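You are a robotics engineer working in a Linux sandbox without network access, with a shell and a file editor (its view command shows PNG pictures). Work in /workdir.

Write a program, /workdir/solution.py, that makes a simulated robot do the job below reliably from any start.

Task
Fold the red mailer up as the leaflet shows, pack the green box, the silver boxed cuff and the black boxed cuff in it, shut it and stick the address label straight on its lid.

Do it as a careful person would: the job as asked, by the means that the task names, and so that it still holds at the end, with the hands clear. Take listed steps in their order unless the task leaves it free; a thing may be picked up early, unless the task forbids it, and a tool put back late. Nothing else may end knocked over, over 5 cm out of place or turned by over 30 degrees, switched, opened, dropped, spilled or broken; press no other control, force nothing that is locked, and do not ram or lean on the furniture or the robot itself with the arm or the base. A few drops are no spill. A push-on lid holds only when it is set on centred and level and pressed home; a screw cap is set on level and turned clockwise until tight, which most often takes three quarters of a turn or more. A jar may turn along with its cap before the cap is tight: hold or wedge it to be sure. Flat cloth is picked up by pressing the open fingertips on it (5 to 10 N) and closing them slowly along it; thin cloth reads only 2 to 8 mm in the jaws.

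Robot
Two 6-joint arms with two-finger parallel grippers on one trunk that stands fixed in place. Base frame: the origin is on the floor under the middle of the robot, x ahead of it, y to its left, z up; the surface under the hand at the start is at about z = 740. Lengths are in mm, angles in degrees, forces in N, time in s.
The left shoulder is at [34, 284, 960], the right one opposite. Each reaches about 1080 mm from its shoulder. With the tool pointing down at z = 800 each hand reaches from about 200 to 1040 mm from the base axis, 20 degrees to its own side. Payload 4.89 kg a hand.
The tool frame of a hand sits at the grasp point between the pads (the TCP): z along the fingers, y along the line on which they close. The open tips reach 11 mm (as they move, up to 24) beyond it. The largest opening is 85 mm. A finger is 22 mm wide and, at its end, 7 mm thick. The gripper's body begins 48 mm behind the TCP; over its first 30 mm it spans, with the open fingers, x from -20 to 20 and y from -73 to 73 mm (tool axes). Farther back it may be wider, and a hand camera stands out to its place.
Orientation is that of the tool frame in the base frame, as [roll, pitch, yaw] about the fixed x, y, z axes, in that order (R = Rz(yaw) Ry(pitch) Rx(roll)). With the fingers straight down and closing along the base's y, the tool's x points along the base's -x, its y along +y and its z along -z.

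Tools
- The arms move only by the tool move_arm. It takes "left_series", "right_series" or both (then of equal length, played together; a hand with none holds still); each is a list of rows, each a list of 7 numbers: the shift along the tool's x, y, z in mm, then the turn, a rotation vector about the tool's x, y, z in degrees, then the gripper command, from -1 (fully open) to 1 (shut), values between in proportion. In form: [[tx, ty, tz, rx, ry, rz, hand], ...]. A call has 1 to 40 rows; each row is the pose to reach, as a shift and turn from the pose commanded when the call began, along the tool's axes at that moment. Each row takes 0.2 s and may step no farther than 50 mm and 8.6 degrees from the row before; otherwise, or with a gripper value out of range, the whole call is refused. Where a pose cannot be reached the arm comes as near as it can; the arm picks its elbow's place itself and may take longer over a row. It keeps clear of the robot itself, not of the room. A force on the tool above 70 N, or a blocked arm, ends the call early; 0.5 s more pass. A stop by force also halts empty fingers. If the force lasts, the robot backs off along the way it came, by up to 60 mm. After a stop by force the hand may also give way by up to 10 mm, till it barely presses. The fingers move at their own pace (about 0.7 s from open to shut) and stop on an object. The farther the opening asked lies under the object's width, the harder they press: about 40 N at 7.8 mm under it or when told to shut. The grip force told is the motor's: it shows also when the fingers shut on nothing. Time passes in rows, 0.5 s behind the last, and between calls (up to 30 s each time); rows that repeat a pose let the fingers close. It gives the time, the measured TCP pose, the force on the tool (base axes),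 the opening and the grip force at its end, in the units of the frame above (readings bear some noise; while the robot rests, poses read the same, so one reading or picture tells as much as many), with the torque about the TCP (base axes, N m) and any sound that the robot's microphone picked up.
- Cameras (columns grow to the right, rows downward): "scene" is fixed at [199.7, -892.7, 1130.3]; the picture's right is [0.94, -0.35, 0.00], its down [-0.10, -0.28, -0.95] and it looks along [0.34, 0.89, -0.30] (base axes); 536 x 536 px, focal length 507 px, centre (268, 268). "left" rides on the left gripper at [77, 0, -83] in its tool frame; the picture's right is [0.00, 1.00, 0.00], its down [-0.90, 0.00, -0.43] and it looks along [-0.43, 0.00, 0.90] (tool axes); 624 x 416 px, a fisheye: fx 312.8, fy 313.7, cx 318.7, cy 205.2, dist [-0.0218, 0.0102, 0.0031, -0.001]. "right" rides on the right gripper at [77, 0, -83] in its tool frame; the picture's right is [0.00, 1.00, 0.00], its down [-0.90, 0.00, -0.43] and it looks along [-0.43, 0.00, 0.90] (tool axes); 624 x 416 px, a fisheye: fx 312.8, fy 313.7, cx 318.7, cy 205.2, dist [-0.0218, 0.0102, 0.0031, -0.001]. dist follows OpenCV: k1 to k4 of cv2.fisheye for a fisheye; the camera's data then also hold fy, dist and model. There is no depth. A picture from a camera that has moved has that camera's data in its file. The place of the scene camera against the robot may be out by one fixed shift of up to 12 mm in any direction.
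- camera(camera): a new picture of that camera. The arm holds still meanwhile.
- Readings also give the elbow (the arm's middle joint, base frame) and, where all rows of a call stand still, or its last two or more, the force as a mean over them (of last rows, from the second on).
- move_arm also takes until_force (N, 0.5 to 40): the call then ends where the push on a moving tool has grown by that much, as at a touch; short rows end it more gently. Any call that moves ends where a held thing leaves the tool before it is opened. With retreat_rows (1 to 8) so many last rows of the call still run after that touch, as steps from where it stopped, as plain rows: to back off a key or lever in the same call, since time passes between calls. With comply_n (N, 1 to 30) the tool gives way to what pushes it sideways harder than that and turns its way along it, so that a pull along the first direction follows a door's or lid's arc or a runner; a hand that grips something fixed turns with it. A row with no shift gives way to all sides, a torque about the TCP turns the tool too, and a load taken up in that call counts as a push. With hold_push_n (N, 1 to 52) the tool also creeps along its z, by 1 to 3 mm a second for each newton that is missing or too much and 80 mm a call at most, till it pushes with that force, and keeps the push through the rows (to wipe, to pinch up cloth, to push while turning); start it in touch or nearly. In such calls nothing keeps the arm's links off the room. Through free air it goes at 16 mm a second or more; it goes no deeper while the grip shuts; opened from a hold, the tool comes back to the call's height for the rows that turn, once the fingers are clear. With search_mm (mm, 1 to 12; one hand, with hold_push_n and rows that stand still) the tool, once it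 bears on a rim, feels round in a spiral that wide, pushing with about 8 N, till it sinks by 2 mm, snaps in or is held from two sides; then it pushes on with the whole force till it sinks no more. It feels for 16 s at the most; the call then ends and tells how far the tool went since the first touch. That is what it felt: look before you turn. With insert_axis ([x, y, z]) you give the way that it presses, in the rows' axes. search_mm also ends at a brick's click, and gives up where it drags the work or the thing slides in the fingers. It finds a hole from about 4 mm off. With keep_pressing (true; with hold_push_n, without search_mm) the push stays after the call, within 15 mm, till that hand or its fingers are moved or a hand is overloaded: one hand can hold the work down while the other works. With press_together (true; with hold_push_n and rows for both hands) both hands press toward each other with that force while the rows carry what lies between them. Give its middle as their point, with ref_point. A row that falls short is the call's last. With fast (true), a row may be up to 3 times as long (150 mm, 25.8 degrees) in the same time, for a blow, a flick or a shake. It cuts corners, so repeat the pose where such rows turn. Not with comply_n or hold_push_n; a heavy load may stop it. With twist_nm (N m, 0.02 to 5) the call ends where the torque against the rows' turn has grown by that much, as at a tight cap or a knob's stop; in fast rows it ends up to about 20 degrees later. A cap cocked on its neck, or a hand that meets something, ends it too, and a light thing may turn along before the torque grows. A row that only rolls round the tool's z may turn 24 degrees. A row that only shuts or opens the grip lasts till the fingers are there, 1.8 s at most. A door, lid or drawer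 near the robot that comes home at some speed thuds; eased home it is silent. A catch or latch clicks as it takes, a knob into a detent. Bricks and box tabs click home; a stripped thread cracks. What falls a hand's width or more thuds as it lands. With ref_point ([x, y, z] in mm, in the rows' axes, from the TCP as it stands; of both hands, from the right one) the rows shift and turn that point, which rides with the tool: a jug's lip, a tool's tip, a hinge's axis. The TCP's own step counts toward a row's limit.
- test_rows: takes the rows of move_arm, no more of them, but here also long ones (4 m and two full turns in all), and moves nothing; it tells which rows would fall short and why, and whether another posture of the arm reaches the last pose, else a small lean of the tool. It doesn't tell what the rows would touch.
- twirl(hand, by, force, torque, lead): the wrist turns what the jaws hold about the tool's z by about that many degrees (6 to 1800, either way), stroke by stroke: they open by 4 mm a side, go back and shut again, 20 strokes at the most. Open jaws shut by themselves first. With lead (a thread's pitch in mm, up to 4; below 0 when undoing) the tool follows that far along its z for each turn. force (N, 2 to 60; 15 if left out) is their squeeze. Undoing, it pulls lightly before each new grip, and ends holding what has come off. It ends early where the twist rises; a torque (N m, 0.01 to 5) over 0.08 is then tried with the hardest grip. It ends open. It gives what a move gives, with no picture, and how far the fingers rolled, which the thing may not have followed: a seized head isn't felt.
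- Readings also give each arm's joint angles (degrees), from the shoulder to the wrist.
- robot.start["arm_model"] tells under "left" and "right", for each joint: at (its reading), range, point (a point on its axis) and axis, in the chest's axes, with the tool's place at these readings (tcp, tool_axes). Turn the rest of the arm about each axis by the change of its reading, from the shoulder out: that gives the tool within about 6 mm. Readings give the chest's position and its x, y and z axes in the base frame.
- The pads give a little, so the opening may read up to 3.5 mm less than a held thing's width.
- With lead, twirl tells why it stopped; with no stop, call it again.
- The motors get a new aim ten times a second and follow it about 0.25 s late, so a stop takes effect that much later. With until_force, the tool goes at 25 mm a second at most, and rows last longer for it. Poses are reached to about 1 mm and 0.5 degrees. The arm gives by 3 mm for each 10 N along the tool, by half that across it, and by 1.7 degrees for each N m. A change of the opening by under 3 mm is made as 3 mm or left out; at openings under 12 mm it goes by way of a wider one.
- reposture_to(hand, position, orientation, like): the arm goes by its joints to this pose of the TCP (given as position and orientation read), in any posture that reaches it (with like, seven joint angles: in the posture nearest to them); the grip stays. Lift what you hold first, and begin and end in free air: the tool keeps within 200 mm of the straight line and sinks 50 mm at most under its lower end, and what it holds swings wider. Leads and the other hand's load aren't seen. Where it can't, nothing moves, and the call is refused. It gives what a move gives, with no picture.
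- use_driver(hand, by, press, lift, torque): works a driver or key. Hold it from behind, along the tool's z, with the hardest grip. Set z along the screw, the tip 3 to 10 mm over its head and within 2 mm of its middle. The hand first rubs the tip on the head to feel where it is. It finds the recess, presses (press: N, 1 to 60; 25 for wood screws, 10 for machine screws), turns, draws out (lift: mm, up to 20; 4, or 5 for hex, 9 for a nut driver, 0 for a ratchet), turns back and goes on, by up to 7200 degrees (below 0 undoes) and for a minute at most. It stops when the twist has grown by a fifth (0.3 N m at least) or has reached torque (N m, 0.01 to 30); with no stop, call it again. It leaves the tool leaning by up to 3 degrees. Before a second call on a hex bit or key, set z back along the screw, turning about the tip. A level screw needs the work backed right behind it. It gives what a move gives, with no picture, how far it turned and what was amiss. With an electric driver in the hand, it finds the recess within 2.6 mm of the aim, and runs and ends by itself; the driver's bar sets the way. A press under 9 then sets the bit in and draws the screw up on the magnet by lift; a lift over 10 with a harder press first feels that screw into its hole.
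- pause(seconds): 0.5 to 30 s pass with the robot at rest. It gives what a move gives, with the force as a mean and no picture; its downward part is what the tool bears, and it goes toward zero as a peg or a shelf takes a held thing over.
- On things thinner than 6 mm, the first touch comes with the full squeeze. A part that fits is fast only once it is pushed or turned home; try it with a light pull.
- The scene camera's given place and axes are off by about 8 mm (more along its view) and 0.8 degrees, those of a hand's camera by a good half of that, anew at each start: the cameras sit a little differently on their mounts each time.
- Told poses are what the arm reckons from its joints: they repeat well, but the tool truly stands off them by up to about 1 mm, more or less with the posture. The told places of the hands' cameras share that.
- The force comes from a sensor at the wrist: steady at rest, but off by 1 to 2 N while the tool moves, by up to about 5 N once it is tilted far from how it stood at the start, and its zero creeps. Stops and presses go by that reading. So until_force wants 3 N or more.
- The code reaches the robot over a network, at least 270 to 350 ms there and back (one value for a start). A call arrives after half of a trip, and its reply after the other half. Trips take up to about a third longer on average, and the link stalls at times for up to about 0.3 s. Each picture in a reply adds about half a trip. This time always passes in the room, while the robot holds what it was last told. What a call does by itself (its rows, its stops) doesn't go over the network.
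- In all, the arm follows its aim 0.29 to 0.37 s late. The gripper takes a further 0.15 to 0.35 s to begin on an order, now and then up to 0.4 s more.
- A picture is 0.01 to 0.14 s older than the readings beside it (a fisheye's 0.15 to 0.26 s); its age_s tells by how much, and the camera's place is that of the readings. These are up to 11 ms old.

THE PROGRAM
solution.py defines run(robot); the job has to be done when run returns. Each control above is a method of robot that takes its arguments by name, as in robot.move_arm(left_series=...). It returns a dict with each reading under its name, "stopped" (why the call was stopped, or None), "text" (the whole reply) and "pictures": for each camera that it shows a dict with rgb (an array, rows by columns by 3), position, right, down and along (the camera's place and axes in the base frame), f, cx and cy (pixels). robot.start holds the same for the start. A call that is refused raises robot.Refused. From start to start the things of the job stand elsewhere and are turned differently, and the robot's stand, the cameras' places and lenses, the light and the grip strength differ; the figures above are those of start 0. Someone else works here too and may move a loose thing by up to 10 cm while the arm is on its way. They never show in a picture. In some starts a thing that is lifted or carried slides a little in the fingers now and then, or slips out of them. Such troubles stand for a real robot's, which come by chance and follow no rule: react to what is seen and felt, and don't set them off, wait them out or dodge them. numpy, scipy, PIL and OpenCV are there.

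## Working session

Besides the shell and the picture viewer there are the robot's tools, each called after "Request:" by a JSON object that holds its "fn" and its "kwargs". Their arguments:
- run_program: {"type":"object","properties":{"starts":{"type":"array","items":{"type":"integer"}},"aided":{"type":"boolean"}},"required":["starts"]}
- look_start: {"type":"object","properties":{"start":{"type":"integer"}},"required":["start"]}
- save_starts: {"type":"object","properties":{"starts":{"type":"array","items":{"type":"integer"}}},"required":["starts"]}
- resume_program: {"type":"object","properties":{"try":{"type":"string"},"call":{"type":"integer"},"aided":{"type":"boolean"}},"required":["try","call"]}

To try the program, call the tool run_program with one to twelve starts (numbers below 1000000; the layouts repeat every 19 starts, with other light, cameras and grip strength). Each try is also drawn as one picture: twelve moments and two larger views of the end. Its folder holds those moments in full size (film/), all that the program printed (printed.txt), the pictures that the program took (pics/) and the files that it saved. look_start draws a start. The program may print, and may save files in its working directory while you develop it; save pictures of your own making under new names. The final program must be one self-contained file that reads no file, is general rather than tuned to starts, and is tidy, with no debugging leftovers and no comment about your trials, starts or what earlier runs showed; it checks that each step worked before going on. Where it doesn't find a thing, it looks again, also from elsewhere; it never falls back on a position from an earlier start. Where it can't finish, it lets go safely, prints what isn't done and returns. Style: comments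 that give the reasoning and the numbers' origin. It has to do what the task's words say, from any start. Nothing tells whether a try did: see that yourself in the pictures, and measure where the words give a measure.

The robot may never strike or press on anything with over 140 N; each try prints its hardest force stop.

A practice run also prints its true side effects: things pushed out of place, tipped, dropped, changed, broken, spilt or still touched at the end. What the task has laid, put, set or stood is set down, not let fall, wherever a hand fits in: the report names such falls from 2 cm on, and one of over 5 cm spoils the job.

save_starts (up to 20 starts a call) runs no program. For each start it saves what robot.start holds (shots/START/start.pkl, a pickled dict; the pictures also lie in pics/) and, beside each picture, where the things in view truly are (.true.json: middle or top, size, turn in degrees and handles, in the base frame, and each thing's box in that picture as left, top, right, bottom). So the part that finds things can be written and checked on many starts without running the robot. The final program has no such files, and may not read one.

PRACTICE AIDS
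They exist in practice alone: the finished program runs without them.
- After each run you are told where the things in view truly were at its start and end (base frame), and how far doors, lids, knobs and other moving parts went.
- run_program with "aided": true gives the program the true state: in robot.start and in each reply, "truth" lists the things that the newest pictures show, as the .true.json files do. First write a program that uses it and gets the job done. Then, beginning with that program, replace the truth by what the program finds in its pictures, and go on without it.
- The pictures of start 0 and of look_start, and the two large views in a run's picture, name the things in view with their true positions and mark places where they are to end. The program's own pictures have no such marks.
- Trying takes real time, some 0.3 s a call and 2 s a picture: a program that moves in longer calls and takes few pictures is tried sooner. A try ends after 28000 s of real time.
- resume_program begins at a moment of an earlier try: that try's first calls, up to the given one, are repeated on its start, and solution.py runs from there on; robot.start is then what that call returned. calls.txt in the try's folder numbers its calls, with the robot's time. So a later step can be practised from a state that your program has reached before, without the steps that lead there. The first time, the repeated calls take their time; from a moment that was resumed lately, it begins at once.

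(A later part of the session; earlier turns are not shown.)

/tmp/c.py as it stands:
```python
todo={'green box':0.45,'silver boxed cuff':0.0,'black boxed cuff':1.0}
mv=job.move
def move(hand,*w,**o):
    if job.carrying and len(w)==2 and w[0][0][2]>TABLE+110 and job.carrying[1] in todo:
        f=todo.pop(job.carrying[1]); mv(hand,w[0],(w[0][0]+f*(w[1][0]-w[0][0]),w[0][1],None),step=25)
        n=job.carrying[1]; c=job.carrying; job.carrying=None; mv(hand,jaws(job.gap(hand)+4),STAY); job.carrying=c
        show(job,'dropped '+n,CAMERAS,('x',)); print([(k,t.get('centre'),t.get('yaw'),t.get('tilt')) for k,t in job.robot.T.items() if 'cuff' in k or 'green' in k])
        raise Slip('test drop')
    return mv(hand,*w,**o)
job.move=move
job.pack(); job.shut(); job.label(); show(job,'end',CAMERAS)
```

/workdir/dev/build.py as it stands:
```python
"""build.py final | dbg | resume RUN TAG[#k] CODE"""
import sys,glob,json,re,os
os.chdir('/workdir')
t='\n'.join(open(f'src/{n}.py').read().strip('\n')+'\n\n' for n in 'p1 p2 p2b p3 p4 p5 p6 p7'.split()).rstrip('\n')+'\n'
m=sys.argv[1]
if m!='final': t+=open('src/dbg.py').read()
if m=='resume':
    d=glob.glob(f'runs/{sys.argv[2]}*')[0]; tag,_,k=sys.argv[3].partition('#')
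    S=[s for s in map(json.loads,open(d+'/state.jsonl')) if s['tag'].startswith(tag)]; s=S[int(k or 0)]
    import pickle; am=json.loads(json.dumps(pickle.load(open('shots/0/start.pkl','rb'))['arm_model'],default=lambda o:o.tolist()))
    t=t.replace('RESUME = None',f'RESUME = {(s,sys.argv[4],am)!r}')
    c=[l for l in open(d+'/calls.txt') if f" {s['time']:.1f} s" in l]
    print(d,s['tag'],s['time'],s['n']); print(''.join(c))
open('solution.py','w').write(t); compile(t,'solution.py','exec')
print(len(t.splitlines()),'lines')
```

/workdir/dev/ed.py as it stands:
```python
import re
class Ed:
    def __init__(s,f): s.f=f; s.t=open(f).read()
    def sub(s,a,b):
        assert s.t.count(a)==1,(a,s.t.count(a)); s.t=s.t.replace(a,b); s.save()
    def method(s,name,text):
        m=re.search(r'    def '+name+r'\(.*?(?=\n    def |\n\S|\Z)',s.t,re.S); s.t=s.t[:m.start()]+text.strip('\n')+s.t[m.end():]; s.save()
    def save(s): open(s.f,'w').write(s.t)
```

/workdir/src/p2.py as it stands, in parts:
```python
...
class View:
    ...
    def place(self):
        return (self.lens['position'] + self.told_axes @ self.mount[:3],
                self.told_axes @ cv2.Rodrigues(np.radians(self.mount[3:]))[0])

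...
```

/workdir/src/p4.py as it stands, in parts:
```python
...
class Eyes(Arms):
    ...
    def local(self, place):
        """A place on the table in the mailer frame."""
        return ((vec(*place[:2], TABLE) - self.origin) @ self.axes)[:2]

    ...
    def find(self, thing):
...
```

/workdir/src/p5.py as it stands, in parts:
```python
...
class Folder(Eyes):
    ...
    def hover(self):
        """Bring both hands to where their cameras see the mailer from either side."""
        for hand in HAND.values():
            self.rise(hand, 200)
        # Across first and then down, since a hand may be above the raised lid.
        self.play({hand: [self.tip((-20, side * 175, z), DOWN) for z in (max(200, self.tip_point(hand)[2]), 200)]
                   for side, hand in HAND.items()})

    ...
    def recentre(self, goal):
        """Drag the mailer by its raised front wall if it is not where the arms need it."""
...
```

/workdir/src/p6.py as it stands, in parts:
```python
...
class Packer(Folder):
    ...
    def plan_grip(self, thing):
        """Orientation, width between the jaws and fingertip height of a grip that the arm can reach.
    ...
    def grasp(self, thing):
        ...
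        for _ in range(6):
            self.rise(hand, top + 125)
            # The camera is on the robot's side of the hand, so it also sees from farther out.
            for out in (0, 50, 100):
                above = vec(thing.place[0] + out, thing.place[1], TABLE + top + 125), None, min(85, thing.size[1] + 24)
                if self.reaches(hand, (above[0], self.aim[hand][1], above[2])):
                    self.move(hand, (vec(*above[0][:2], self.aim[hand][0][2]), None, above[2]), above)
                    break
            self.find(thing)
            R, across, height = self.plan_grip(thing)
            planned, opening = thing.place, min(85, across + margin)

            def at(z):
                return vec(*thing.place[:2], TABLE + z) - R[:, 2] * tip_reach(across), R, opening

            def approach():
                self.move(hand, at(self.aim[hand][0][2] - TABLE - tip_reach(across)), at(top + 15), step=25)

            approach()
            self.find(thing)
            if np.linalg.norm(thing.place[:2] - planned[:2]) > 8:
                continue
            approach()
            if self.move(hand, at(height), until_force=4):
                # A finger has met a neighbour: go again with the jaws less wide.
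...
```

```bash
cd /workdir && ls runs/065_start1; grep -n -B6 -A3 "left the tool" runs/065_start1/log.txt | grep -A9 -B0 " 5[56][0-9]\.[0-9]" | cut -c1-200 | head -20; grep -n -B6 -A3 "left the tool" runs/065_start6/log.txt | grep " 6[12][0-9]\.[0-9]\|=6[12][0-9]" | cut -c1-200 | head -20; grep -l "" runs/0[2-6]*/printed.txt | xargs grep -il "slip\|left the tool" | head -20
```

```text
calls.txt
film
film.png
log.txt
pics
printed.txt
solution.py
truth.jsonl
342-carried 561.2 | ([505.0, -173.0, 741.0], -91.0, 0) lbe=90 lfe=90 liw=86 low=90 lwt=93 l=-18 rbe=90 riw=86 rlw=1 row=90 rwt=94 | F [-0.6 -0.4 -1. ] [ 0.   0.4 -0.3]
343-  t=565.3 left n=8 err=[ 0.4  0.1 -0.9] F=[-0.3  0.2 -0.9] gap=39.3/25   
344:  t=566.7 left n=3 err=[ 0.2  0.  -0.1] F=[-0.3 -0.3 -0.2] gap=32.1/0  stopped in row 3 (left hand): the held thing left the tool; the comman 
345-  t=568.1 left n=2 err=[ 0.   0.  -0.1] F=[-0.4 -0.6 -0.3] gap=33.6/0   
346-  t=570.0 left n=2 err=[ 0.1 -0.3 -0.2] F=[-0.3  0.3  0. ] gap=64.8/0   
347-   test every row is in reach
--
479-  t=821.0 left n=4 err=[ 1.9  0.3 -0.4] F=[-0.1  0.2  0.7] gap=85.2/1   
480-above 821.0 | ([501.0, -176.0, 741.0], -90.0, 0) bw=90 liw=87 llw=90 low=90 lwt=92 l=-11 riw=85 rlw=90 rwt=94 tf=56 | F [-0.1  0.2  0.7] [-0.1 -0.1 -0.8]
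481-  t=823.3 left n=4 err=[ 0.4 -0.2  1.8] F=[-0.3  0.8  3.6] gap=85.2/0   
374-  t=613.5 right n=2 err=[0.6 0.2 0.6] F=[-0.3 -0.3  0.1] gap=82.4/0 ['until_force']  
375-  t=616.1 right n=2 err=[0.6 0.2 0.7] F=[-0.5  0.5  1.3] gap=58.0/23   
377-  t=617.6 right n=3 err=[0.8 0.3 0.8] F=[ 0.4  0.2 -2.7] gap=58.0/23   
378-  t=620.9 right n=9 err=[0.3 0.5 0.7] F=[ 0.9 -0.9  2. ] gap=58.4/23   
379:  t=624.0 right n=11 err=[-0.   0.6 -0.4] F=[-0.2 -0.6 -0.8] gap=51.6/0  stopped in row 11 (right hand): the held thing left the tool; the comm 
380-  t=625.4 right n=2 err=[-0.4  0.3  0.7] F=[-0.2  0.  -0.6] gap=51.6/0   
381-  t=627.2 right n=1 err=[-0.2  0.2  0.3] F=[-0.1 -0.8 -0.7] gap=82.8/0   
runs/022_start0/printed.txt
runs/045_start0/printed.txt
runs/056_start0/printed.txt
runs/056_start15/printed.txt
runs/062_start1/printed.txt
runs/062_start16/printed.txt
runs/062_start2/printed.txt
runs/062_start9/printed.txt
runs/065_start1/printed.txt
runs/065_start6/printed.txt
```

```bash
cd /workdir && for r in 056_start0 056_start15 062_start1 062_start16 062_start2 062_start9; do echo "# $r"; grep -i "slip\|left the tool" runs/$r/printed.txt | cut -c1-200; done; sed -n 332,346p runs/065_start1/log.txt | cut -c1-150; sed -n 370,380p runs/065_start6/log.txt | cut -c1-150
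```

```text
# 056_start0
RuntimeError: stopped in row 1 (left hand): the held thing left the tool; the commanded pose is now the measured one
# 056_start15
RuntimeError: stopped in row 4 (left hand): the held thing left the tool; the commanded pose is now the measured one
# 062_start1
RuntimeError('stopped in row 11 (right hand): the held thing left the tool; the commanded pose is now the measured one') ['all:303', 'roll:210', 'run:100']
# 062_start16
RuntimeError('stopped in row 1 (right hand): the held thing left the tool; the commanded pose is now the measured one') ['all:303', 'roll:211', 'latch:216', 'run:100']
# 062_start2
RuntimeError('stopped in row 11 (right hand): the held thing left the tool; the commanded pose is now the measured one') ['all:303', 'roll:210', 'run:100']
# 062_start9
RuntimeError('stopped in row 11 (right hand): the held thing left the tool; the commanded pose is now the measured one') ['all:303', 'roll:210', 'run:100']
   test every row is in reach
  t=544.0 left n=1 err=[-0.6 -0.5 -0.6] F=[-0.2 -0.6 -0.4] gap=64.5/0   
  t=546.2 left n=6 err=[-0.5 -0.6  0. ] F=[-0.6 -0.3  0. ] gap=64.5/0   
   test every row is in reach
  t=549.3 left n=1 err=[-0.8 -0.7  0. ] F=[-0.4 -0.4  0. ] gap=64.5/0 ['until_force']  
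  t=552.1 left n=2 err=[-0.9 -0.7  0.3] F=[-3.6 -1.4  8.4] gap=39.3/25   
   grip 39.3 25.2
  t=553.6 left n=3 err=[-0.5 -0.5 -0.4] F=[-0.5 -0.2 -0.6] gap=39.3/25   
  t=558.0 left n=14 err=[-0.9 -0.4 -0.7] F=[-0.4 -0.5 -0.3] gap=39.3/25   
  t=561.2 left n=11 err=[-0.5  0.2 -0.5] F=[-0.6 -0.4 -1. ] gap=39.3/25   
carried 561.2 | ([505.0, -173.0, 741.0], -91.0, 0) lbe=90 lfe=90 liw=86 low=90 lwt=93 l=-18 rbe=90 riw=86 rlw=1 row=90 rwt=94 | F [-0.6 -0.4 -1. ] [ 0
  t=565.3 left n=8 err=[ 0.4  0.1 -0.9] F=[-0.3  0.2 -0.9] gap=39.3/25   
  t=566.7 left n=3 err=[ 0.2  0.  -0.1] F=[-0.3 -0.3 -0.2] gap=32.1/0  stopped in row 3 (left hand): the held thing left the tool; the comman 
  t=568.1 left n=2 err=[ 0.   0.  -0.1] F=[-0.4 -0.6 -0.3] gap=33.6/0   
  t=570.0 left n=2 err=[ 0.1 -0.3 -0.2] F=[-0.3  0.3  0. ] gap=64.8/0   
   resync [0.6 0.1 2.2]
   test every row is in reach
  t=610.0 right n=5 err=[0.7 0.4 0.7] F=[ 0.  -0.5 -0.4] gap=82.4/0   
   test every row is in reach
  t=613.5 right n=2 err=[0.6 0.2 0.6] F=[-0.3 -0.3  0.1] gap=82.4/0 ['until_force']  
  t=616.1 right n=2 err=[0.6 0.2 0.7] F=[-0.5  0.5  1.3] gap=58.0/23   
   grip 58.0 23.3
  t=617.6 right n=3 err=[0.8 0.3 0.8] F=[ 0.4  0.2 -2.7] gap=58.0/23   
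  t=620.9 right n=9 err=[0.3 0.5 0.7] F=[ 0.9 -0.9  2. ] gap=58.4/23   
  t=624.0 right n=11 err=[-0.   0.6 -0.4] F=[-0.2 -0.6 -0.8] gap=51.6/0  stopped in row 11 (right hand): the held thing left the tool; the comm 
  t=625.4 right n=2 err=[-0.4  0.3  0.7] F=[-0.2  0.  -0.6] gap=51.6/0   
```

```bash
cd /workdir && cat > /tmp/e.py <<'EOF'
import sys; sys.path.insert(0,'dev')
from ed import Ed
e=Ed('src/p6.py')
e.sub('''            self.find(thing)
            R, across, height = self.plan_grip(thing)
''','''            self.find(thing)
            x, y = self.local(thing.place)
            if self.angles['front'] > 80 and abs(x) < 130 and 113 < abs(y) < 190:
                # There is no room for the hand between the thing and the tray: draw the tray away.
                self.hover()
                self.recentre(self.place[:2] - (0, np.sign(y) * (215 - abs(y))))
                continue
            R, across, height = self.plan_grip(thing)
''')
EOF
python /tmp/e.py; python dev/build.py resume 086_start8 'pack' "$(cat /tmp/c.py)"
```

```text
runs/086_start8 pack  704.6 78
401 704.6 s move_arm

1769 lines
```

Request:
{"fn": "resume_program", "kwargs": {"try": "086_start8", "call": 401, "aided": true}}

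```text
start 8: the program ran to its end; ended at 786 s after 53 calls; force stops 0; side effects: po earrings is still touched; picture: runs/088_start8/film.png
truly, at the start (base frame, mm): red mailer middle [398.0, 69.0, 741.0], turned -110.0 degrees; green box middle [373.0, 382.0, 751.0], turned 106.0 degrees; red mailer inside top [401.0, 67.0, 743.0], turned -110.0 degrees; boxed cuff middle [654.0, -167.0, 774.0], turned -14.0 degrees; boxed cuff middle [561.0, -337.0, 774.0], turned 150.0 degrees; address label middle [583.0, 359.0, 815.0], turned -103.0 degrees; label feeder middle [616.0, 352.0, 777.0], turned -103.0 degrees; red mailer left inner wall middle [478.0, 293.0, 741.0], turned to 0.0 degrees (shut 90.0, open 0.0); red mailer right lid wing middle [551.0, -127.0, 741.0], turned to 0.0 degrees (shut 90.0, open 0.0); red mailer left wall top middle [464.0, 253.0, 741.0], turned to 0.0 degrees (shut 90.0, open 0.0); red mailer left back ear middle [544.0, 165.0, 741.0], turned to 0.0 degrees (shut 90.0, open 0.0); red mailer left outer wall middle [449.0, 213.0, 741.0], turned to -0.0 degrees (shut 90.0, open 0.0); red mailer tuck flap middle [690.0, -37.0, 741.0], turned to -0.0 degrees (shut 90.0, open 0.0); red mailer lid middle [596.0, -3.0, 741.0], turned to -0.0 degrees (shut 90.0, open 0.0); red mailer right back ear middle [448.0, -99.0, 741.0], turned to 0.0 degrees (shut 90.0, open 0.0); red mailer left lid wing middle [640.0, 121.0, 741.0], turned to 0.0 degrees (shut 90.0, open 0.0)
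truly, at the end (base frame, mm): red mailer middle [494.0, -247.0, 741.0], turned -90.0 degrees; green box middle [505.0, -246.0, 754.0], turned -180.0 degrees; red mailer inside top [498.0, -247.0, 743.0], turned -90.0 degrees; boxed cuff middle [686.0, -630.0, 774.0], turned 0.0 degrees; boxed cuff middle [540.0, -631.0, 774.0], turned -180.0 degrees; address label middle [583.0, 359.0, 815.0], turned -103.0 degrees; red mailer back wall middle [560.0, -247.0, 781.0], turned to 90.8 degrees (shut 90.0, open 0.0); red mailer front wall middle [427.0, -247.0, 781.0], turned to 89.8 degrees (shut 90.0, open 0.0); red mailer left inner wall middle [494.0, -141.0, 781.0], turned to 86.0 degrees (shut 90.0, open 0.0); red mailer right inner wall middle [494.0, -353.0, 781.0], turned to 86.0 degrees (shut 90.0, open 0.0); red mailer right back ear middle [529.0, -357.0, 779.0], turned to 89.6 degrees (shut 90.0, open 0.0); red mailer left outer wall middle [494.0, -134.0, 781.0], turned to 89.7 degrees (shut 90.0, open 0.0); red mailer right outer wall middle [494.0, -361.0, 781.0], turned to 89.7 degrees (shut 90.0, open 0.0); red mailer left wall top middle [494.0, -137.0, 820.0], turned to 93.4 degrees (shut 90.0, open 0.0); red mailer right wall top middle [494.0, -357.0, 820.0], turned to 93.5 degrees (shut 90.0, open 0.0); red mailer lid middle [573.0, -247.0, 884.0], turned to -13.5 degrees (shut 90.0, open 0.0)
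truly, parts that move: red mailer left inner wall turns from 90 (shut) to 0 (open) degrees: 0 at the start, 0 to 86 on the way, 86 at the end; red mailer right lid wing turns from 90 (shut) to 0 (open) degrees: 0 at the start, 0 to 1.1 on the way, 1.1 at the end; red mailer left wall top turns from 90 (shut) to 0 (open) degrees: 0 at the start, 0 to 93.4 on the way, 93.4 at the end; red mailer left back ear turns from 90 (shut) to 0 (open) degrees: 0 at the start, 0 to 0 on the way, 0 at the end; red mailer left outer wall turns from 90 (shut) to 0 (open) degrees: -0 at the start, -0 to 89.7 on the way, 89.7 at the end; red mailer tuck flap turns from 90 (shut) to 0 (open) degrees: -0 at the start, -0 to 1.4 on the way, 1.4 at the end; red mailer lid turns from 90 (shut) to 0 (open) degrees: -0 at the start, -13.5 to -0 on the way, -13.5 at the end; red mailer right back ear turns from 90 (shut) to 0 (open) degrees: 0 at the start, 0 to 89.6 on the way, 89.6 at the end
dropped green box 733.1 | ([492.0, -170.0, 741.0], -1.0, 0)  | F [ 0.  -0.3  0.9] [ 0.5 -0.3  0.5] gap 43.5 0.0
[('green box', [493.0, -33.0, 751.0], -180.0, 0), ('boxed cuff[686.0, -630.0, 774.0]', [686.0, -630.0, 774.0], 0.0, 0), ('boxed cuff[540.0, -631.0, 774.0]', [540.0, -631.0, 774.0], -180.0, 0)]
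test drop
Traceback (most recent call last):
  File "solution.py", line 1765, in run
    p.start = {'arm_model': RESUME[2], **p.start}; job = Labeller(p); restore(job, RESUME[0]); globals()['job'] = job; exec(RESUME[1], globals())
                                                                                                                       ~~~~^^^^^^^^^^^^^^^^^^^^^^
  File "<string>", line 11, in <module>
  File "solution.py", line 1712, in wrapped
    try: r = f(self, *a, **k)
             ~^^^^^^^^^^^^^^^
  File "solution.py", line 1422, in pack
    self.put_in(self.green, 12, 0)
    ~~~~~~~~~~~^^^^^^^^^^^^^^^^^^^
  File "solution.py", line 1712, in wrapped
    try: r = f(self, *a, **k)
             ~^^^^^^^^^^^^^^^
  File "solution.py", line 1406, in put_in
    if self.bring(thing, route):
       ~~~~~~~~~~^^^^^^^^^^^^^^
  File "solution.py", line 1712, in wrapped
    try: r = f(self, *a, **k)
             ~^^^^^^^^^^^^^^^
  File "solution.py", line 1347, in bring
    self.move(hand, jaws(across + 12), STAY)
    ~~~~~~~~~^^^^^^^^^^^^^^^^^^^^^^^^^^^^^^^
  File "<string>", line 4, in move
TypeError: 'NoneType' object is not subscriptable

end 786.0 calls 53
```

```bash
cd /workdir; ls; wc -l src/*.py; cat dev/build.py
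```

```text
dev
log.txt
pics
runs
shots
solution.py
src
src_bak_079
start0
tmp
  107 src/dbg.py
   97 src/p1.py
  341 src/p2.py
   83 src/p2b.py
  142 src/p3.py
  173 src/p4.py
  404 src/p5.py
  186 src/p6.py
  236 src/p7.py
 1769 total
"""build.py final | dbg | resume RUN TAG[#k] CODE"""
import sys,glob,json,re,os
os.chdir('/workdir')
t='\n'.join(open(f'src/{n}.py').read().strip('\n')+'\n\n' for n in 'p1 p2 p2b p3 p4 p5 p6 p7'.split()).rstrip('\n')+'\n'
m=sys.argv[1]
if m!='final': t+=open('src/dbg.py').read()
if m=='resume':
    d=glob.glob(f'runs/{sys.argv[2]}*')[0]; tag,_,k=sys.argv[3].partition('#')
    S=[s for s in map(json.loads,open(d+'/state.jsonl')) if s['tag'].startswith(tag)]; s=S[int(k or 0)]
    import pickle; am=json.loads(json.dumps(pickle.load(open('shots/0/start.pkl','rb'))['arm_model'],default=lambda o:o.tolist()))
    t=t.replace('RESUME = None',f'RESUME = {(s,sys.argv[4],am)!r}')
    c=[l for l in open(d+'/calls.txt') if f" {s['time']:.1f} s" in l]
    print(d,s['tag'],s['time'],s['n']); print(''.join(c))
open('solution.py','w').write(t); compile(t,'solution.py','exec')
print(len(t.splitlines()),'lines')
```

```bash
cd /workdir; python dev/build.py dbg; cat src/p1.py src/p3.py src/p7.py
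```

```text
1769 lines
"""Fold a red mailer, pack it, shut it and label it.

Units are mm, degrees and N. The "mailer frame" has its origin on the table under the middle of the
mailer's floor, x toward the lid's hinge and y to the left. A side is +1 (left) or -1 (right).
"""
import re

import cv2
import numpy as np
from scipy.spatial.transform import Rotation

TABLE = 740.0                       # height of the table top, from the robot's data sheet
X, Y, Z = np.eye(3)
DOWN = np.diag([-1.0, 1.0, -1.0])   # fingers down, closing along y, camera toward the robot
HAND = {1: 'left', -1: 'right'}
CAMERAS = ('scene', 'left', 'right')

HALF_DEPTH = 66.5                   # middle of the mailer's floor to its front and back creases
WALL = 79                           # floor crease to lid crease
LID = 129.5                         # lid crease to tuck crease
OVER_LID = 325                      # TCP height at which a hand clears the raised lid and the leaflet

# Outer sizes (length, width, height) of the things to handle.
CUFF = (84, 58, 68)
GREEN = (55, 40, 22)
FEEDER = (118, 120, 75)
LABEL = 100                         # edge of the square label


class Trouble(Exception):
    """A step did not do what it should."""


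class Slip(Trouble):
    """A carried thing has left the fingers."""


# ---------------------------------------------------------------------------------------- geometry

def vec(*values):
    return np.array(values, float)


def unit(v):
    return np.asarray(v, float) / np.linalg.norm(v)


def cos_sin(degrees):
    return np.cos(np.radians(degrees)), np.sin(np.radians(degrees))


def rot(axis, degrees):
    return cv2.Rodrigues(unit(axis) * np.radians(degrees))[0]


def frame(z, y):
    """Tool orientation with the fingers along z, closing as nearly along y as that allows."""
    z = unit(z)
    y = unit(y - z * (y @ z))
    return np.column_stack([np.cross(y, z), y, z])


def lean(toward_x=0.0, toward_y=0.0, yaw=0.0):
    """Orientation of a downward tool that is turned by yaw and whose wrist then leans over."""
    tilt = np.hypot(toward_x, toward_y)
    return (rot((-toward_y, toward_x, 0), tilt) if tilt else np.eye(3)) @ rot(Z, yaw) @ DOWN


def lean_of(R):
    """The three arguments of lean() that give R."""
    up = -R[:, 2]
    toward = up[:2] / max(np.hypot(*up[:2]), 1e-9) * np.degrees(np.arccos(np.clip(up[2], -1, 1)))
    turn = (lean(*toward) @ DOWN).T @ R @ DOWN
    return vec(*toward, np.degrees(np.arctan2(turn[1, 0], turn[0, 0])))


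def angle_between(A, B):
    return np.degrees(Rotation.from_matrix(A.T @ B).magnitude())


def blend(A, B, share):
    """Orientation part of the way from A to B. Wide turns go through yaw 0, as the wrist must."""
    if angle_between(A, B) > 60:
        return lean(*((1 - share) * lean_of(A) + share * lean_of(B)))
    return A @ Rotation.from_rotvec(Rotation.from_matrix(A.T @ B).as_rotvec() * share).as_matrix()


def tip_reach(gap):
    """How far the fingertips stand beyond the TCP: 11 mm open, swinging out on 57.5 mm links."""
    return np.sqrt(57.5 ** 2 - (gap / 2 - 5.7) ** 2) - 33


def clearance(R, normal):
    """Half a card plus half the shut fingertips (22 by 14 mm), measured along the card's normal."""
    return 1.5 + np.abs(R.T @ normal) @ (11, 7, 0)


# -------------------------------------------------------------------------------------------- arms

# A waypoint is (TCP position, orientation, opening); None leaves that part as it is.
STAY = (None, None, None)


def jaws(gap):
    return None, None, gap


class Arms:
    """Turns waypoints in the base frame into the robot's rows, and keeps track of what was asked."""

    def __init__(self, robot):
        self.robot, self.reply = robot, robot.start
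        self.aim = {hand: (*self.felt_aim(hand), min(self.gap(hand), 85)) for hand in HAND.values()}
        self.carrying = None
        self.clicks = 0

    def pose(self, hand):
        turn = Rotation.from_euler('xyz', self.reply[f'{hand}_orientation'], degrees=True)
        return vec(*self.reply[f'{hand}_position']), turn.as_matrix()

    def force(self, hand):
        return vec(*self.reply[f'{hand}_force'])

    def gap(self, hand):
        return self.reply[f'{hand}_finger_gap']

    def arm_points(self, hand):
        """Points along the arm from the elbow to the flange, reckoned from the joint readings."""
        model, joints = self.robot.start['arm_model'][hand], []
        R, offset = np.transpose(self.reply['chest axes']), vec(*self.reply['chest position'])
        for now, at, point, axis in zip(self.reply[f'{hand}_joint angles'], model['at'], model['point'], model['axis']):
            joints.append(R @ point + offset)
            turn = rot(axis, now - at) if any(axis) else np.eye(3)
            R, offset = R @ turn, offset + R @ (point - turn @ point)
        # The last two axes cross 100 mm behind the flange.
        chain = [*joints[3:6], joints[6] - 100 * self.pose(hand)[1][:, 2], joints[6]]
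        return np.vstack([np.linspace(a, b, 2 + int(np.linalg.norm(b - a) / 50)) for a, b in zip(chain, chain[1:])])

    def felt_aim(self, hand):
        """The commanded pose as reckoned from the readings: the arm gives like a spring."""
        (position, R), force = self.pose(hand), self.force(hand)
        if np.linalg.norm(force) > 4:
            position = position - R @ (vec(0.15, 0.15, 0.35) * (R.T @ force))
        return position, R

    def rows(self, hand, waypoints):
        origin, axes, _ = self.aim[hand]
        return [[*((position - origin) @ axes).tolist(),
                 *Rotation.from_matrix(axes.T @ R).as_rotvec(degrees=True).tolist(),
                 float(np.clip(1 - 2 * gap / 85, -1, 1))] for position, R, gap in waypoints]

    def subdivide(self, ways, step, turn):
        """Cut the hands' ways, leg by leg in time with each other, into steps that fit one row."""
        now, steps = {hand: self.aim[hand] for hand in ways}, {hand: [] for hand in ways}
        for leg in range(max(map(len, ways.values()))):
            goal = {hand: [old if new is None else new for old, new in zip(now[hand], way[min(leg, len(way) - 1)])]
                    for hand, way in ways.items()}
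            count = 1
            for hand in ways:
                arc = [blend(now[hand][1], goal[hand][1], k / 8) for k in range(9)]
                count = max(count, np.linalg.norm(goal[hand][0] - now[hand][0]) / step,
                            sum(map(angle_between, arc, arc[1:])) / turn)
            count = int(np.ceil(count - 1e-6))
            for hand in ways:
                (p0, R0, g0), (p1, R1, g1) = now[hand], goal[hand]
                steps[hand] += [(p0 + (p1 - p0) * f, blend(R0, R1, f), g0 + (g1 - g0) * f)
                                for f in np.arange(1, count + 1) / count]
            now = goal
        return steps

    def play(self, ways, step=40, turn=8, **options):
        """Move one hand or both along their waypoints. True if the touch asked for ended it."""
        steps = self.subdivide(ways, step, turn)
        while any(steps.values()):
            self.reply = self.robot.move_arm(
                **{f'{hand}_series': self.rows(hand, way[:40]) for hand, way in steps.items()}, **options)
            stop = self.reply['stopped'] or ''
            self.clicks += 'click' in self.reply['text']
            goals = {hand: way[:40][-1] for hand, way in steps.items()}
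            for hand, (position, R, gap) in goals.items():
                felt = self.felt_aim(hand)
                astray = np.linalg.norm(self.force(hand)) < 4 and np.linalg.norm(felt[0] - position) > 2
                self.aim[hand] = (*felt, gap) if stop or astray or 'hold_push_n' in options else goals[hand]
            if 'left the tool' in stop:
                if self.carrying:
                    raise Slip(f'the {self.carrying[1]} slipped out')
                # Card that springs off a finger is reported in the same way, and does no harm.
                done = int(re.search(r'row (\d+)', stop)[1]) - 1
                return self.play({hand: way[done:] for hand, way in steps.items()}, step, turn, **options)
            if 'as much as was asked' in stop:
                return True
            if stop:
                raise Trouble(stop)
            for hand, (position, R, _) in goals.items():
                felt = self.felt_aim(hand)
                short = np.linalg.norm(felt[0] - position) > 14 or angle_between(felt[1], R) > 10
                if short and 'hold_push_n' not in options:
                    self.aim[hand] = (*felt, self.aim[hand][2])
                    raise Trouble(f'the {hand} hand cannot reach its goal')
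            steps = {hand: way[40:] for hand, way in steps.items()}
        return False

    def move(self, hand, *waypoints, **options):
        return self.play({hand: waypoints}, **options)

    def rise(self, hand, height):
        position = self.aim[hand][0]
        if position[2] < TABLE + height - 1:
            self.move(hand, (vec(*position[:2], TABLE + height), None, None))

    def press(self, hand, force, direction=-Z, rows=6, **options):
        """Creep along a direction of the base frame until the push has this force."""
        axis = self.aim[hand][1].T @ unit(direction)
        self.move(hand, *[STAY] * rows, hold_push_n=force, insert_axis=axis.tolist(), **options)

    def reaches(self, hand, *waypoints):
        return 'every row is in reach' in self.robot.test_rows(
            **{f'{hand}_series': self.rows(hand, waypoints)})['text']

    def pinch(self, hand):
        """Shut the jaws on card. One 3 mm layer reads as 1 mm or more, and no card as less."""
        self.move(hand, jaws(0), STAY)
        if not 1 < self.gap(hand) < 6:
            raise Trouble(f'the {hand} hand missed the card')

    def withdraw(self):
        """Put down and let go whatever is held, and draw both hands up out of the work."""
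        if self.carrying:
            hand, self.carrying = self.carrying[0], None
            self.move(hand, (vec(*self.aim[hand][0][:2], TABLE), None, None), until_force=4)
        # A hand that pins the mailer goes last.
        for hand in sorted(HAND.values(), key=lambda hand: f'{hand}_still pressing with' in self.reply):
            position, R = self.pose(hand)
            if self.gap(hand) > 0.15:
                self.move(hand, (position, R, min(85, self.gap(hand) + 20)), STAY)
            self.move(hand, (position - 60 * R[:, 2], R, None), step=15)
            self.rise(hand, OVER_LID)


# ---------------------------------------------------------------------------------------- shutting

class Shutter(Packer):
    def fold_wing(self, side):
        """One hand presses the upright lid down by its flap, and the other sweeps the wing inward."""
        hand = HAND[side]

        def at(fold, radius=50, up=0):
            c, s = cos_sin(fold)
            along, normal = vec(-s, side * c, 0), vec(c, side * s, 0)
            R = lean(np.interp(fold, (-40, 0, 90, 180), (25, 14, 0, -15)), side * 50)
            return self.tip(self.on_lid(0, 65 + up, side * 102) + radius * along + clearance(R, normal) * normal, R)

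        if self.angles[f'{hand} wing'] > 82:
            return
        self.recentre(LABELLING_PLACE)
        self.hold_lid(-side)
        self.rise(hand, 240)
        self.move(hand, at(0, 160, 100), at(-45, 110), at(-45, 55))
        self.move(hand, *map(at, np.linspace(-45, 170, 19)[1:]), STAY, step=30)
        self.move(hand, *map(at, (150, 125, 100, 80, 60)), at(35, 100, 40), step=30)
        self.release_lid(-side)
        self.angles[f'{hand} wing'] = 90

    def fold_tuck(self):
        """Crease the tuck flap so that it rests at about 55 degrees, while the right hand holds the tray."""
        def at(slope, fold, gap=0, out=0):
            return self.on_tuck('left', slope, fold, gap, out)

        if self.angles['tuck'] > 42:
            return
        R = lean(-5, -30)
        self.move('right', self.tip((-45, -170, 140), R), self.tip((-40, -113, 100), R, 0, (0, -7)))
        self.check_unmoved()
        if not self.move('right', self.tip((-40, -110, 70), R, 0, (0, -7)), until_force=4):
            raise Trouble('the side wall is not felt')
        self.press('right', 20, keep_pressing=True)
        self.take_tuck('left')
        self.move('left', at(-10, 0), at(-18, 10), *[at(-20, fold) for fold in np.linspace(20, 112, 10)])
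        self.move('left', at(-18, 90), at(-15, 75), at(-12, 58))
        self.move('left', jaws(50), STAY)
        self.move('left', at(-12, 58, 50, 90), self.tip((-20, 230, OVER_LID), DOWN))
        self.move('right', self.tip((-45, -150, 130), R))
        self.angles.update(lid=-11, tuck=55)

    def shut_lid(self):
        """Take lid and flap between the open jaws, steer the flap behind the front wall and push down."""
        def on_flap(slope, fold, along, tilt):
            """The front finger's pad on the outside of the flap."""
            point = self.on_lid(slope, LID) + rot(Y, -slope - fold) @ vec(1.5, 0, along)
            return self.tip(point, lean(tilt, 0, -90), 85, (0, -42.5))

        def astride(slope, fold):
            """A finger on either side of the tuck's crease, 40 mm down the wedge that it makes."""
            half = 90 - fold / 2
            R, (c, s) = rot(Y, half - slope) @ lean(yaw=-90), cos_sin(half)
            return self.tip(self.on_lid(slope, LID) + 40 * R[:, 2], R, 2 * (40 * s + 1.5) / c)

        def on_top(slope, along, tilt=0, gap=85):
            """The rear finger's tip on the lid."""
            return self.tip(self.on_lid(slope, along, 0, -1.5), lean(tilt, 0, -90), gap, (0, gap / 2))

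        slope = self.slope()
        if slope > 85:
            return
        self.move('right', self.tip((-45, -300, 240), DOWN))
        self.rise('left', OVER_LID)
        self.move('left', jaws(85), self.tip((20, 0, 340), lean(yaw=-90), 85))
        self.check_unmoved()
        self.move('left', on_flap(slope, 30, 75, 0), on_flap(slope, 55, 52, 0))
        self.move('left', on_flap(slope + 5, 75, 50, 5), on_flap(0, 90, 48, 15), on_flap(5, 105, 48, 22))
        # Folded to 116 degrees, the flap's edge passes inside the front wall.
        self.move('left', astride(10, 110), astride(15, 115))
        self.move('left', *[astride(angle, 116) for angle in (20, 25, 30, 35, 40, 45, 50, 55, 58, 61, 63)])
        self.move('left', on_top(65, 84, -28, 62), on_top(68, 88, -20, 75), on_top(72, 95, -10),
                  on_top(80, 100), on_top(88, 100), on_top(92, 100), STAY)
        self.move('left', on_top(88, 100), on_top(80, 100), on_top(70, 100))
        self.angles.update(lid=90, tuck=89, front=90)

    def shut(self):
        self.inspect('lid')
        for side, hand in HAND.items():
            self.make_sure({'lid': (-30, 10), f'{hand} wing': (82, 103)}, self.fold_wing, side)
        self.make_sure({'lid': (-30, 10), 'tuck': (42, 75)}, self.fold_tuck)
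        self.make_sure({'lid': (86, 110)}, self.shut_lid)


# --------------------------------------------------------------------------------------- labelling

LID_TOP = 82.0                      # height of the shut lid's upper face
LABEL_SPOT = vec(0, -24, 0)         # where the leaflet shows the label's middle, in the mailer frame


class Labeller(Shutter):
    """The left hand holds the label by the front right corner, the jaws closing on its faces."""

    @staticmethod
    def at_label(place, x, height, gap=0, tilt=55):
        """The lower fingertip at this point of the label's frame, in line with that corner."""
        axes = rot(Z, place[2])
        R = axes @ lean(-tilt, 0, -90)
        return vec(*place[:2], TABLE) + axes @ vec(x, -39, height) - R @ vec(0, -gap / 2, tip_reach(gap)), R, gap

    def peel(self):
        """Slide a finger under the overhang, fold the front third up, pinch it and lift the label off."""
        self.move('left', (vec(540, 300, TABLE + 280), DOWN, 85))
        place = self.find_label()
        self.move('left', (vec(*place[:2], TABLE + 220), lean(yaw=place[2]), 85))
        place = self.find_label()

        def at(*point):
            return self.at_label(place, *point)

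        def raised(tilt, radius=11, gap=0, up=0):
            """On the front third, which bends up about a line 17 mm short of the middle."""
            c, s = cos_sin(90 - tilt)
            return at(-LABEL / 6 - radius * c, FEEDER[2] + radius * s + up, gap, tilt)

        self.move('left', at(-60, 220, 24, 0), at(-87, 110, 24))
        self.move('left', at(-72, 68, 24))
        model, views = sheet(FEEDER[2]), [self.view('left')]
        seen = fit(model, place, vec(8, 8, 3), views)
        confirmed, sight = support(model, seen, views, 4)
        if confirmed.sum() < 0.5 * sight.sum() or np.linalg.norm(seen[:2] - place[:2]) > 10:
            raise Trouble('the label is not where it was')
        self.move('left', at(-40, 68, 24), step=10)
        self.move('left', raised(55, 21, 20), raised(40, 16, 16), raised(30, 11, 16), step=5)
        self.move('left', raised(30), STAY)
        self.move('left', raised(10), step=3, turn=4)
        self.move('left', raised(10, up=35), step=2)
        self.move('left', at(0, 150, 0, 10), step=5)
        self.move('left', at(0, 200, 0, 20), at(-27.7, 200, 0, 60), step=15)
        # The paper reads as 0.3 to 0.4 mm.
        if self.gap('left') < 0.15:
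            raise Trouble('the label is not in the fingers')

    def watch_lid(self, *creases, gap=0):
        """Find the shut mailer, and leave the right hand's camera over the label's spot."""
        def above(height):
            return self.tip((33, -64, height), lean(yaw=90), gap)

        self.move('right', above(215))
        try:
            self.look(*creases)
        except Trouble:
            self.move('right', above(OVER_LID))
            self.look(*creases)
        self.move('right', above(215))

    def label_on_lid(self):
        """The label's x, y and yaw as the right hand sees it from over the lid."""
        view = self.view('right')
        found = find_patches(sheet(LID_TOP), (LABEL, LABEL), LID_TOP, view)
        found = [f for f in found if f[0] > 0.45 and np.linalg.norm(f[1:3] - self.origin[:2]) < 90]
        if not found:
            raise Trouble('the label is not seen on the lid')
        _, x, y, yaw = found[0]
        return vec(x, y, self.place[2] + (yaw - self.place[2] + 45) % 90 - 45)

    def dab(self, x, y, **options):
        """Press the label down at this point of it. Its glue takes after a second at 10 N."""
        def at(height):
            return self.tip(LABEL_SPOT + (x, y, height), lean(yaw=90))

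        self.move('right', at(max(95, self.tip_point('right')[2])), at(LID_TOP + 8))
        self.move('right', at(LID_TOP - 12), until_force=3, step=2)
        self.press('right', 10, rows=8, **options)

    def stick(self):
        """Lay the label on loosely, steer it straight by sight, and only then press it down."""
        self.carrying = 'left', 'label'
        self.watch_lid()
        goal = vec(*(self.origin + self.axes @ LABEL_SPOT)[:2], self.place[2])
        place = goal

        def at(*point):
            return self.at_label(place, *point)

        def laid(slope, gap=0):
            """The far edge on the lid and the rear two thirds at this slope; 15 mm of the front in the jaws."""
            (c, s), (cj, sj) = cos_sin(slope), cos_sin(35)
            return at(LABEL / 2 - 66.7 * c - 15 * cj, LID_TOP - 0.5 + 66.7 * s + 15 * sj, gap)

        self.move('left', at(-60, 200), at(-40, 170), step=30, turn=5)
        self.move('left', *map(laid, (50, 40, 30, 20, 8)), step=5)
        for _ in range(5):
            seen = self.label_on_lid()
            if (np.abs(seen - goal) < (1, 1, 0.5)).all():
                break
            turn = goal[2] - seen[2]
            place = vec(*(goal[:2] + rot(Z, turn)[:2, :2] @ (place - seen)[:2]), place[2] + turn)
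            self.move('left', laid(8), step=3, turn=3)
        self.carrying = None
        self.dab(33, 0, keep_pressing=True)
        self.move('left', laid(4))
        self.move('left', laid(4, 16), STAY)
        self.move('left', at(-62, LID_TOP + 11.5, 16), at(-100, LID_TOP + 44.5, 16), step=5)
        self.move('right', (self.pose('right')[0] + 20 * Z, None, None))
        self.move('right', self.tip((33, -175, 150), lean(yaw=90)))
        self.move('left', at(-100, LID_TOP + 100, 16, 50), self.tip((-40, 270, 270), DOWN, 16))
        for x, y in ((0, 0), (33, 33), (33, -33), (0, -33), (0, 33), (-33, 33), (-33, 0), (-33, -33)):
            self.move('right', (self.pose('right')[0] + 14 * Z, None, None))
            self.dab(x, y)
        self.rise('right', 215)
        self.watch_lid('lid', gap=85)
        askew = self.label_on_lid()[2] - self.place[2]
        if abs(askew) > 4 or self.angles['lid'] < 86:
            raise Trouble(f'the label is {askew:.0f} degrees askew and the lid at {self.angles["lid"]:.0f} degrees')

    def label(self):
        self.move('right', self.tip((-20, -230, 230), DOWN))
        for tries_left in (2, 1, 0):
            try:
                self.peel()
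                break
            except Trouble as trouble:
                print(f'peel: {trouble}')
                if not tries_left:
                    raise
                self.withdraw()
        self.stick()


def run(robot):
    job = Labeller(robot)
    steps = [('find the mailer', job.survey), ('put the cuffs aside', job.clear_table),
             ('fold the mailer', job.fold_tray), ('pack it', job.pack), ('shut it', job.shut),
             ('stick the label on', job.label)]
    for number, (_, step) in enumerate(steps):
        try:
            step()
        except (Trouble, robot.Refused) as trouble:
            print(f'Stopped: {trouble}. Not done: {", ".join(name for name, _ in steps[number:])}.')
            job.withdraw()
            return
    print('The mailer is folded, packed, shut and labelled.')
```

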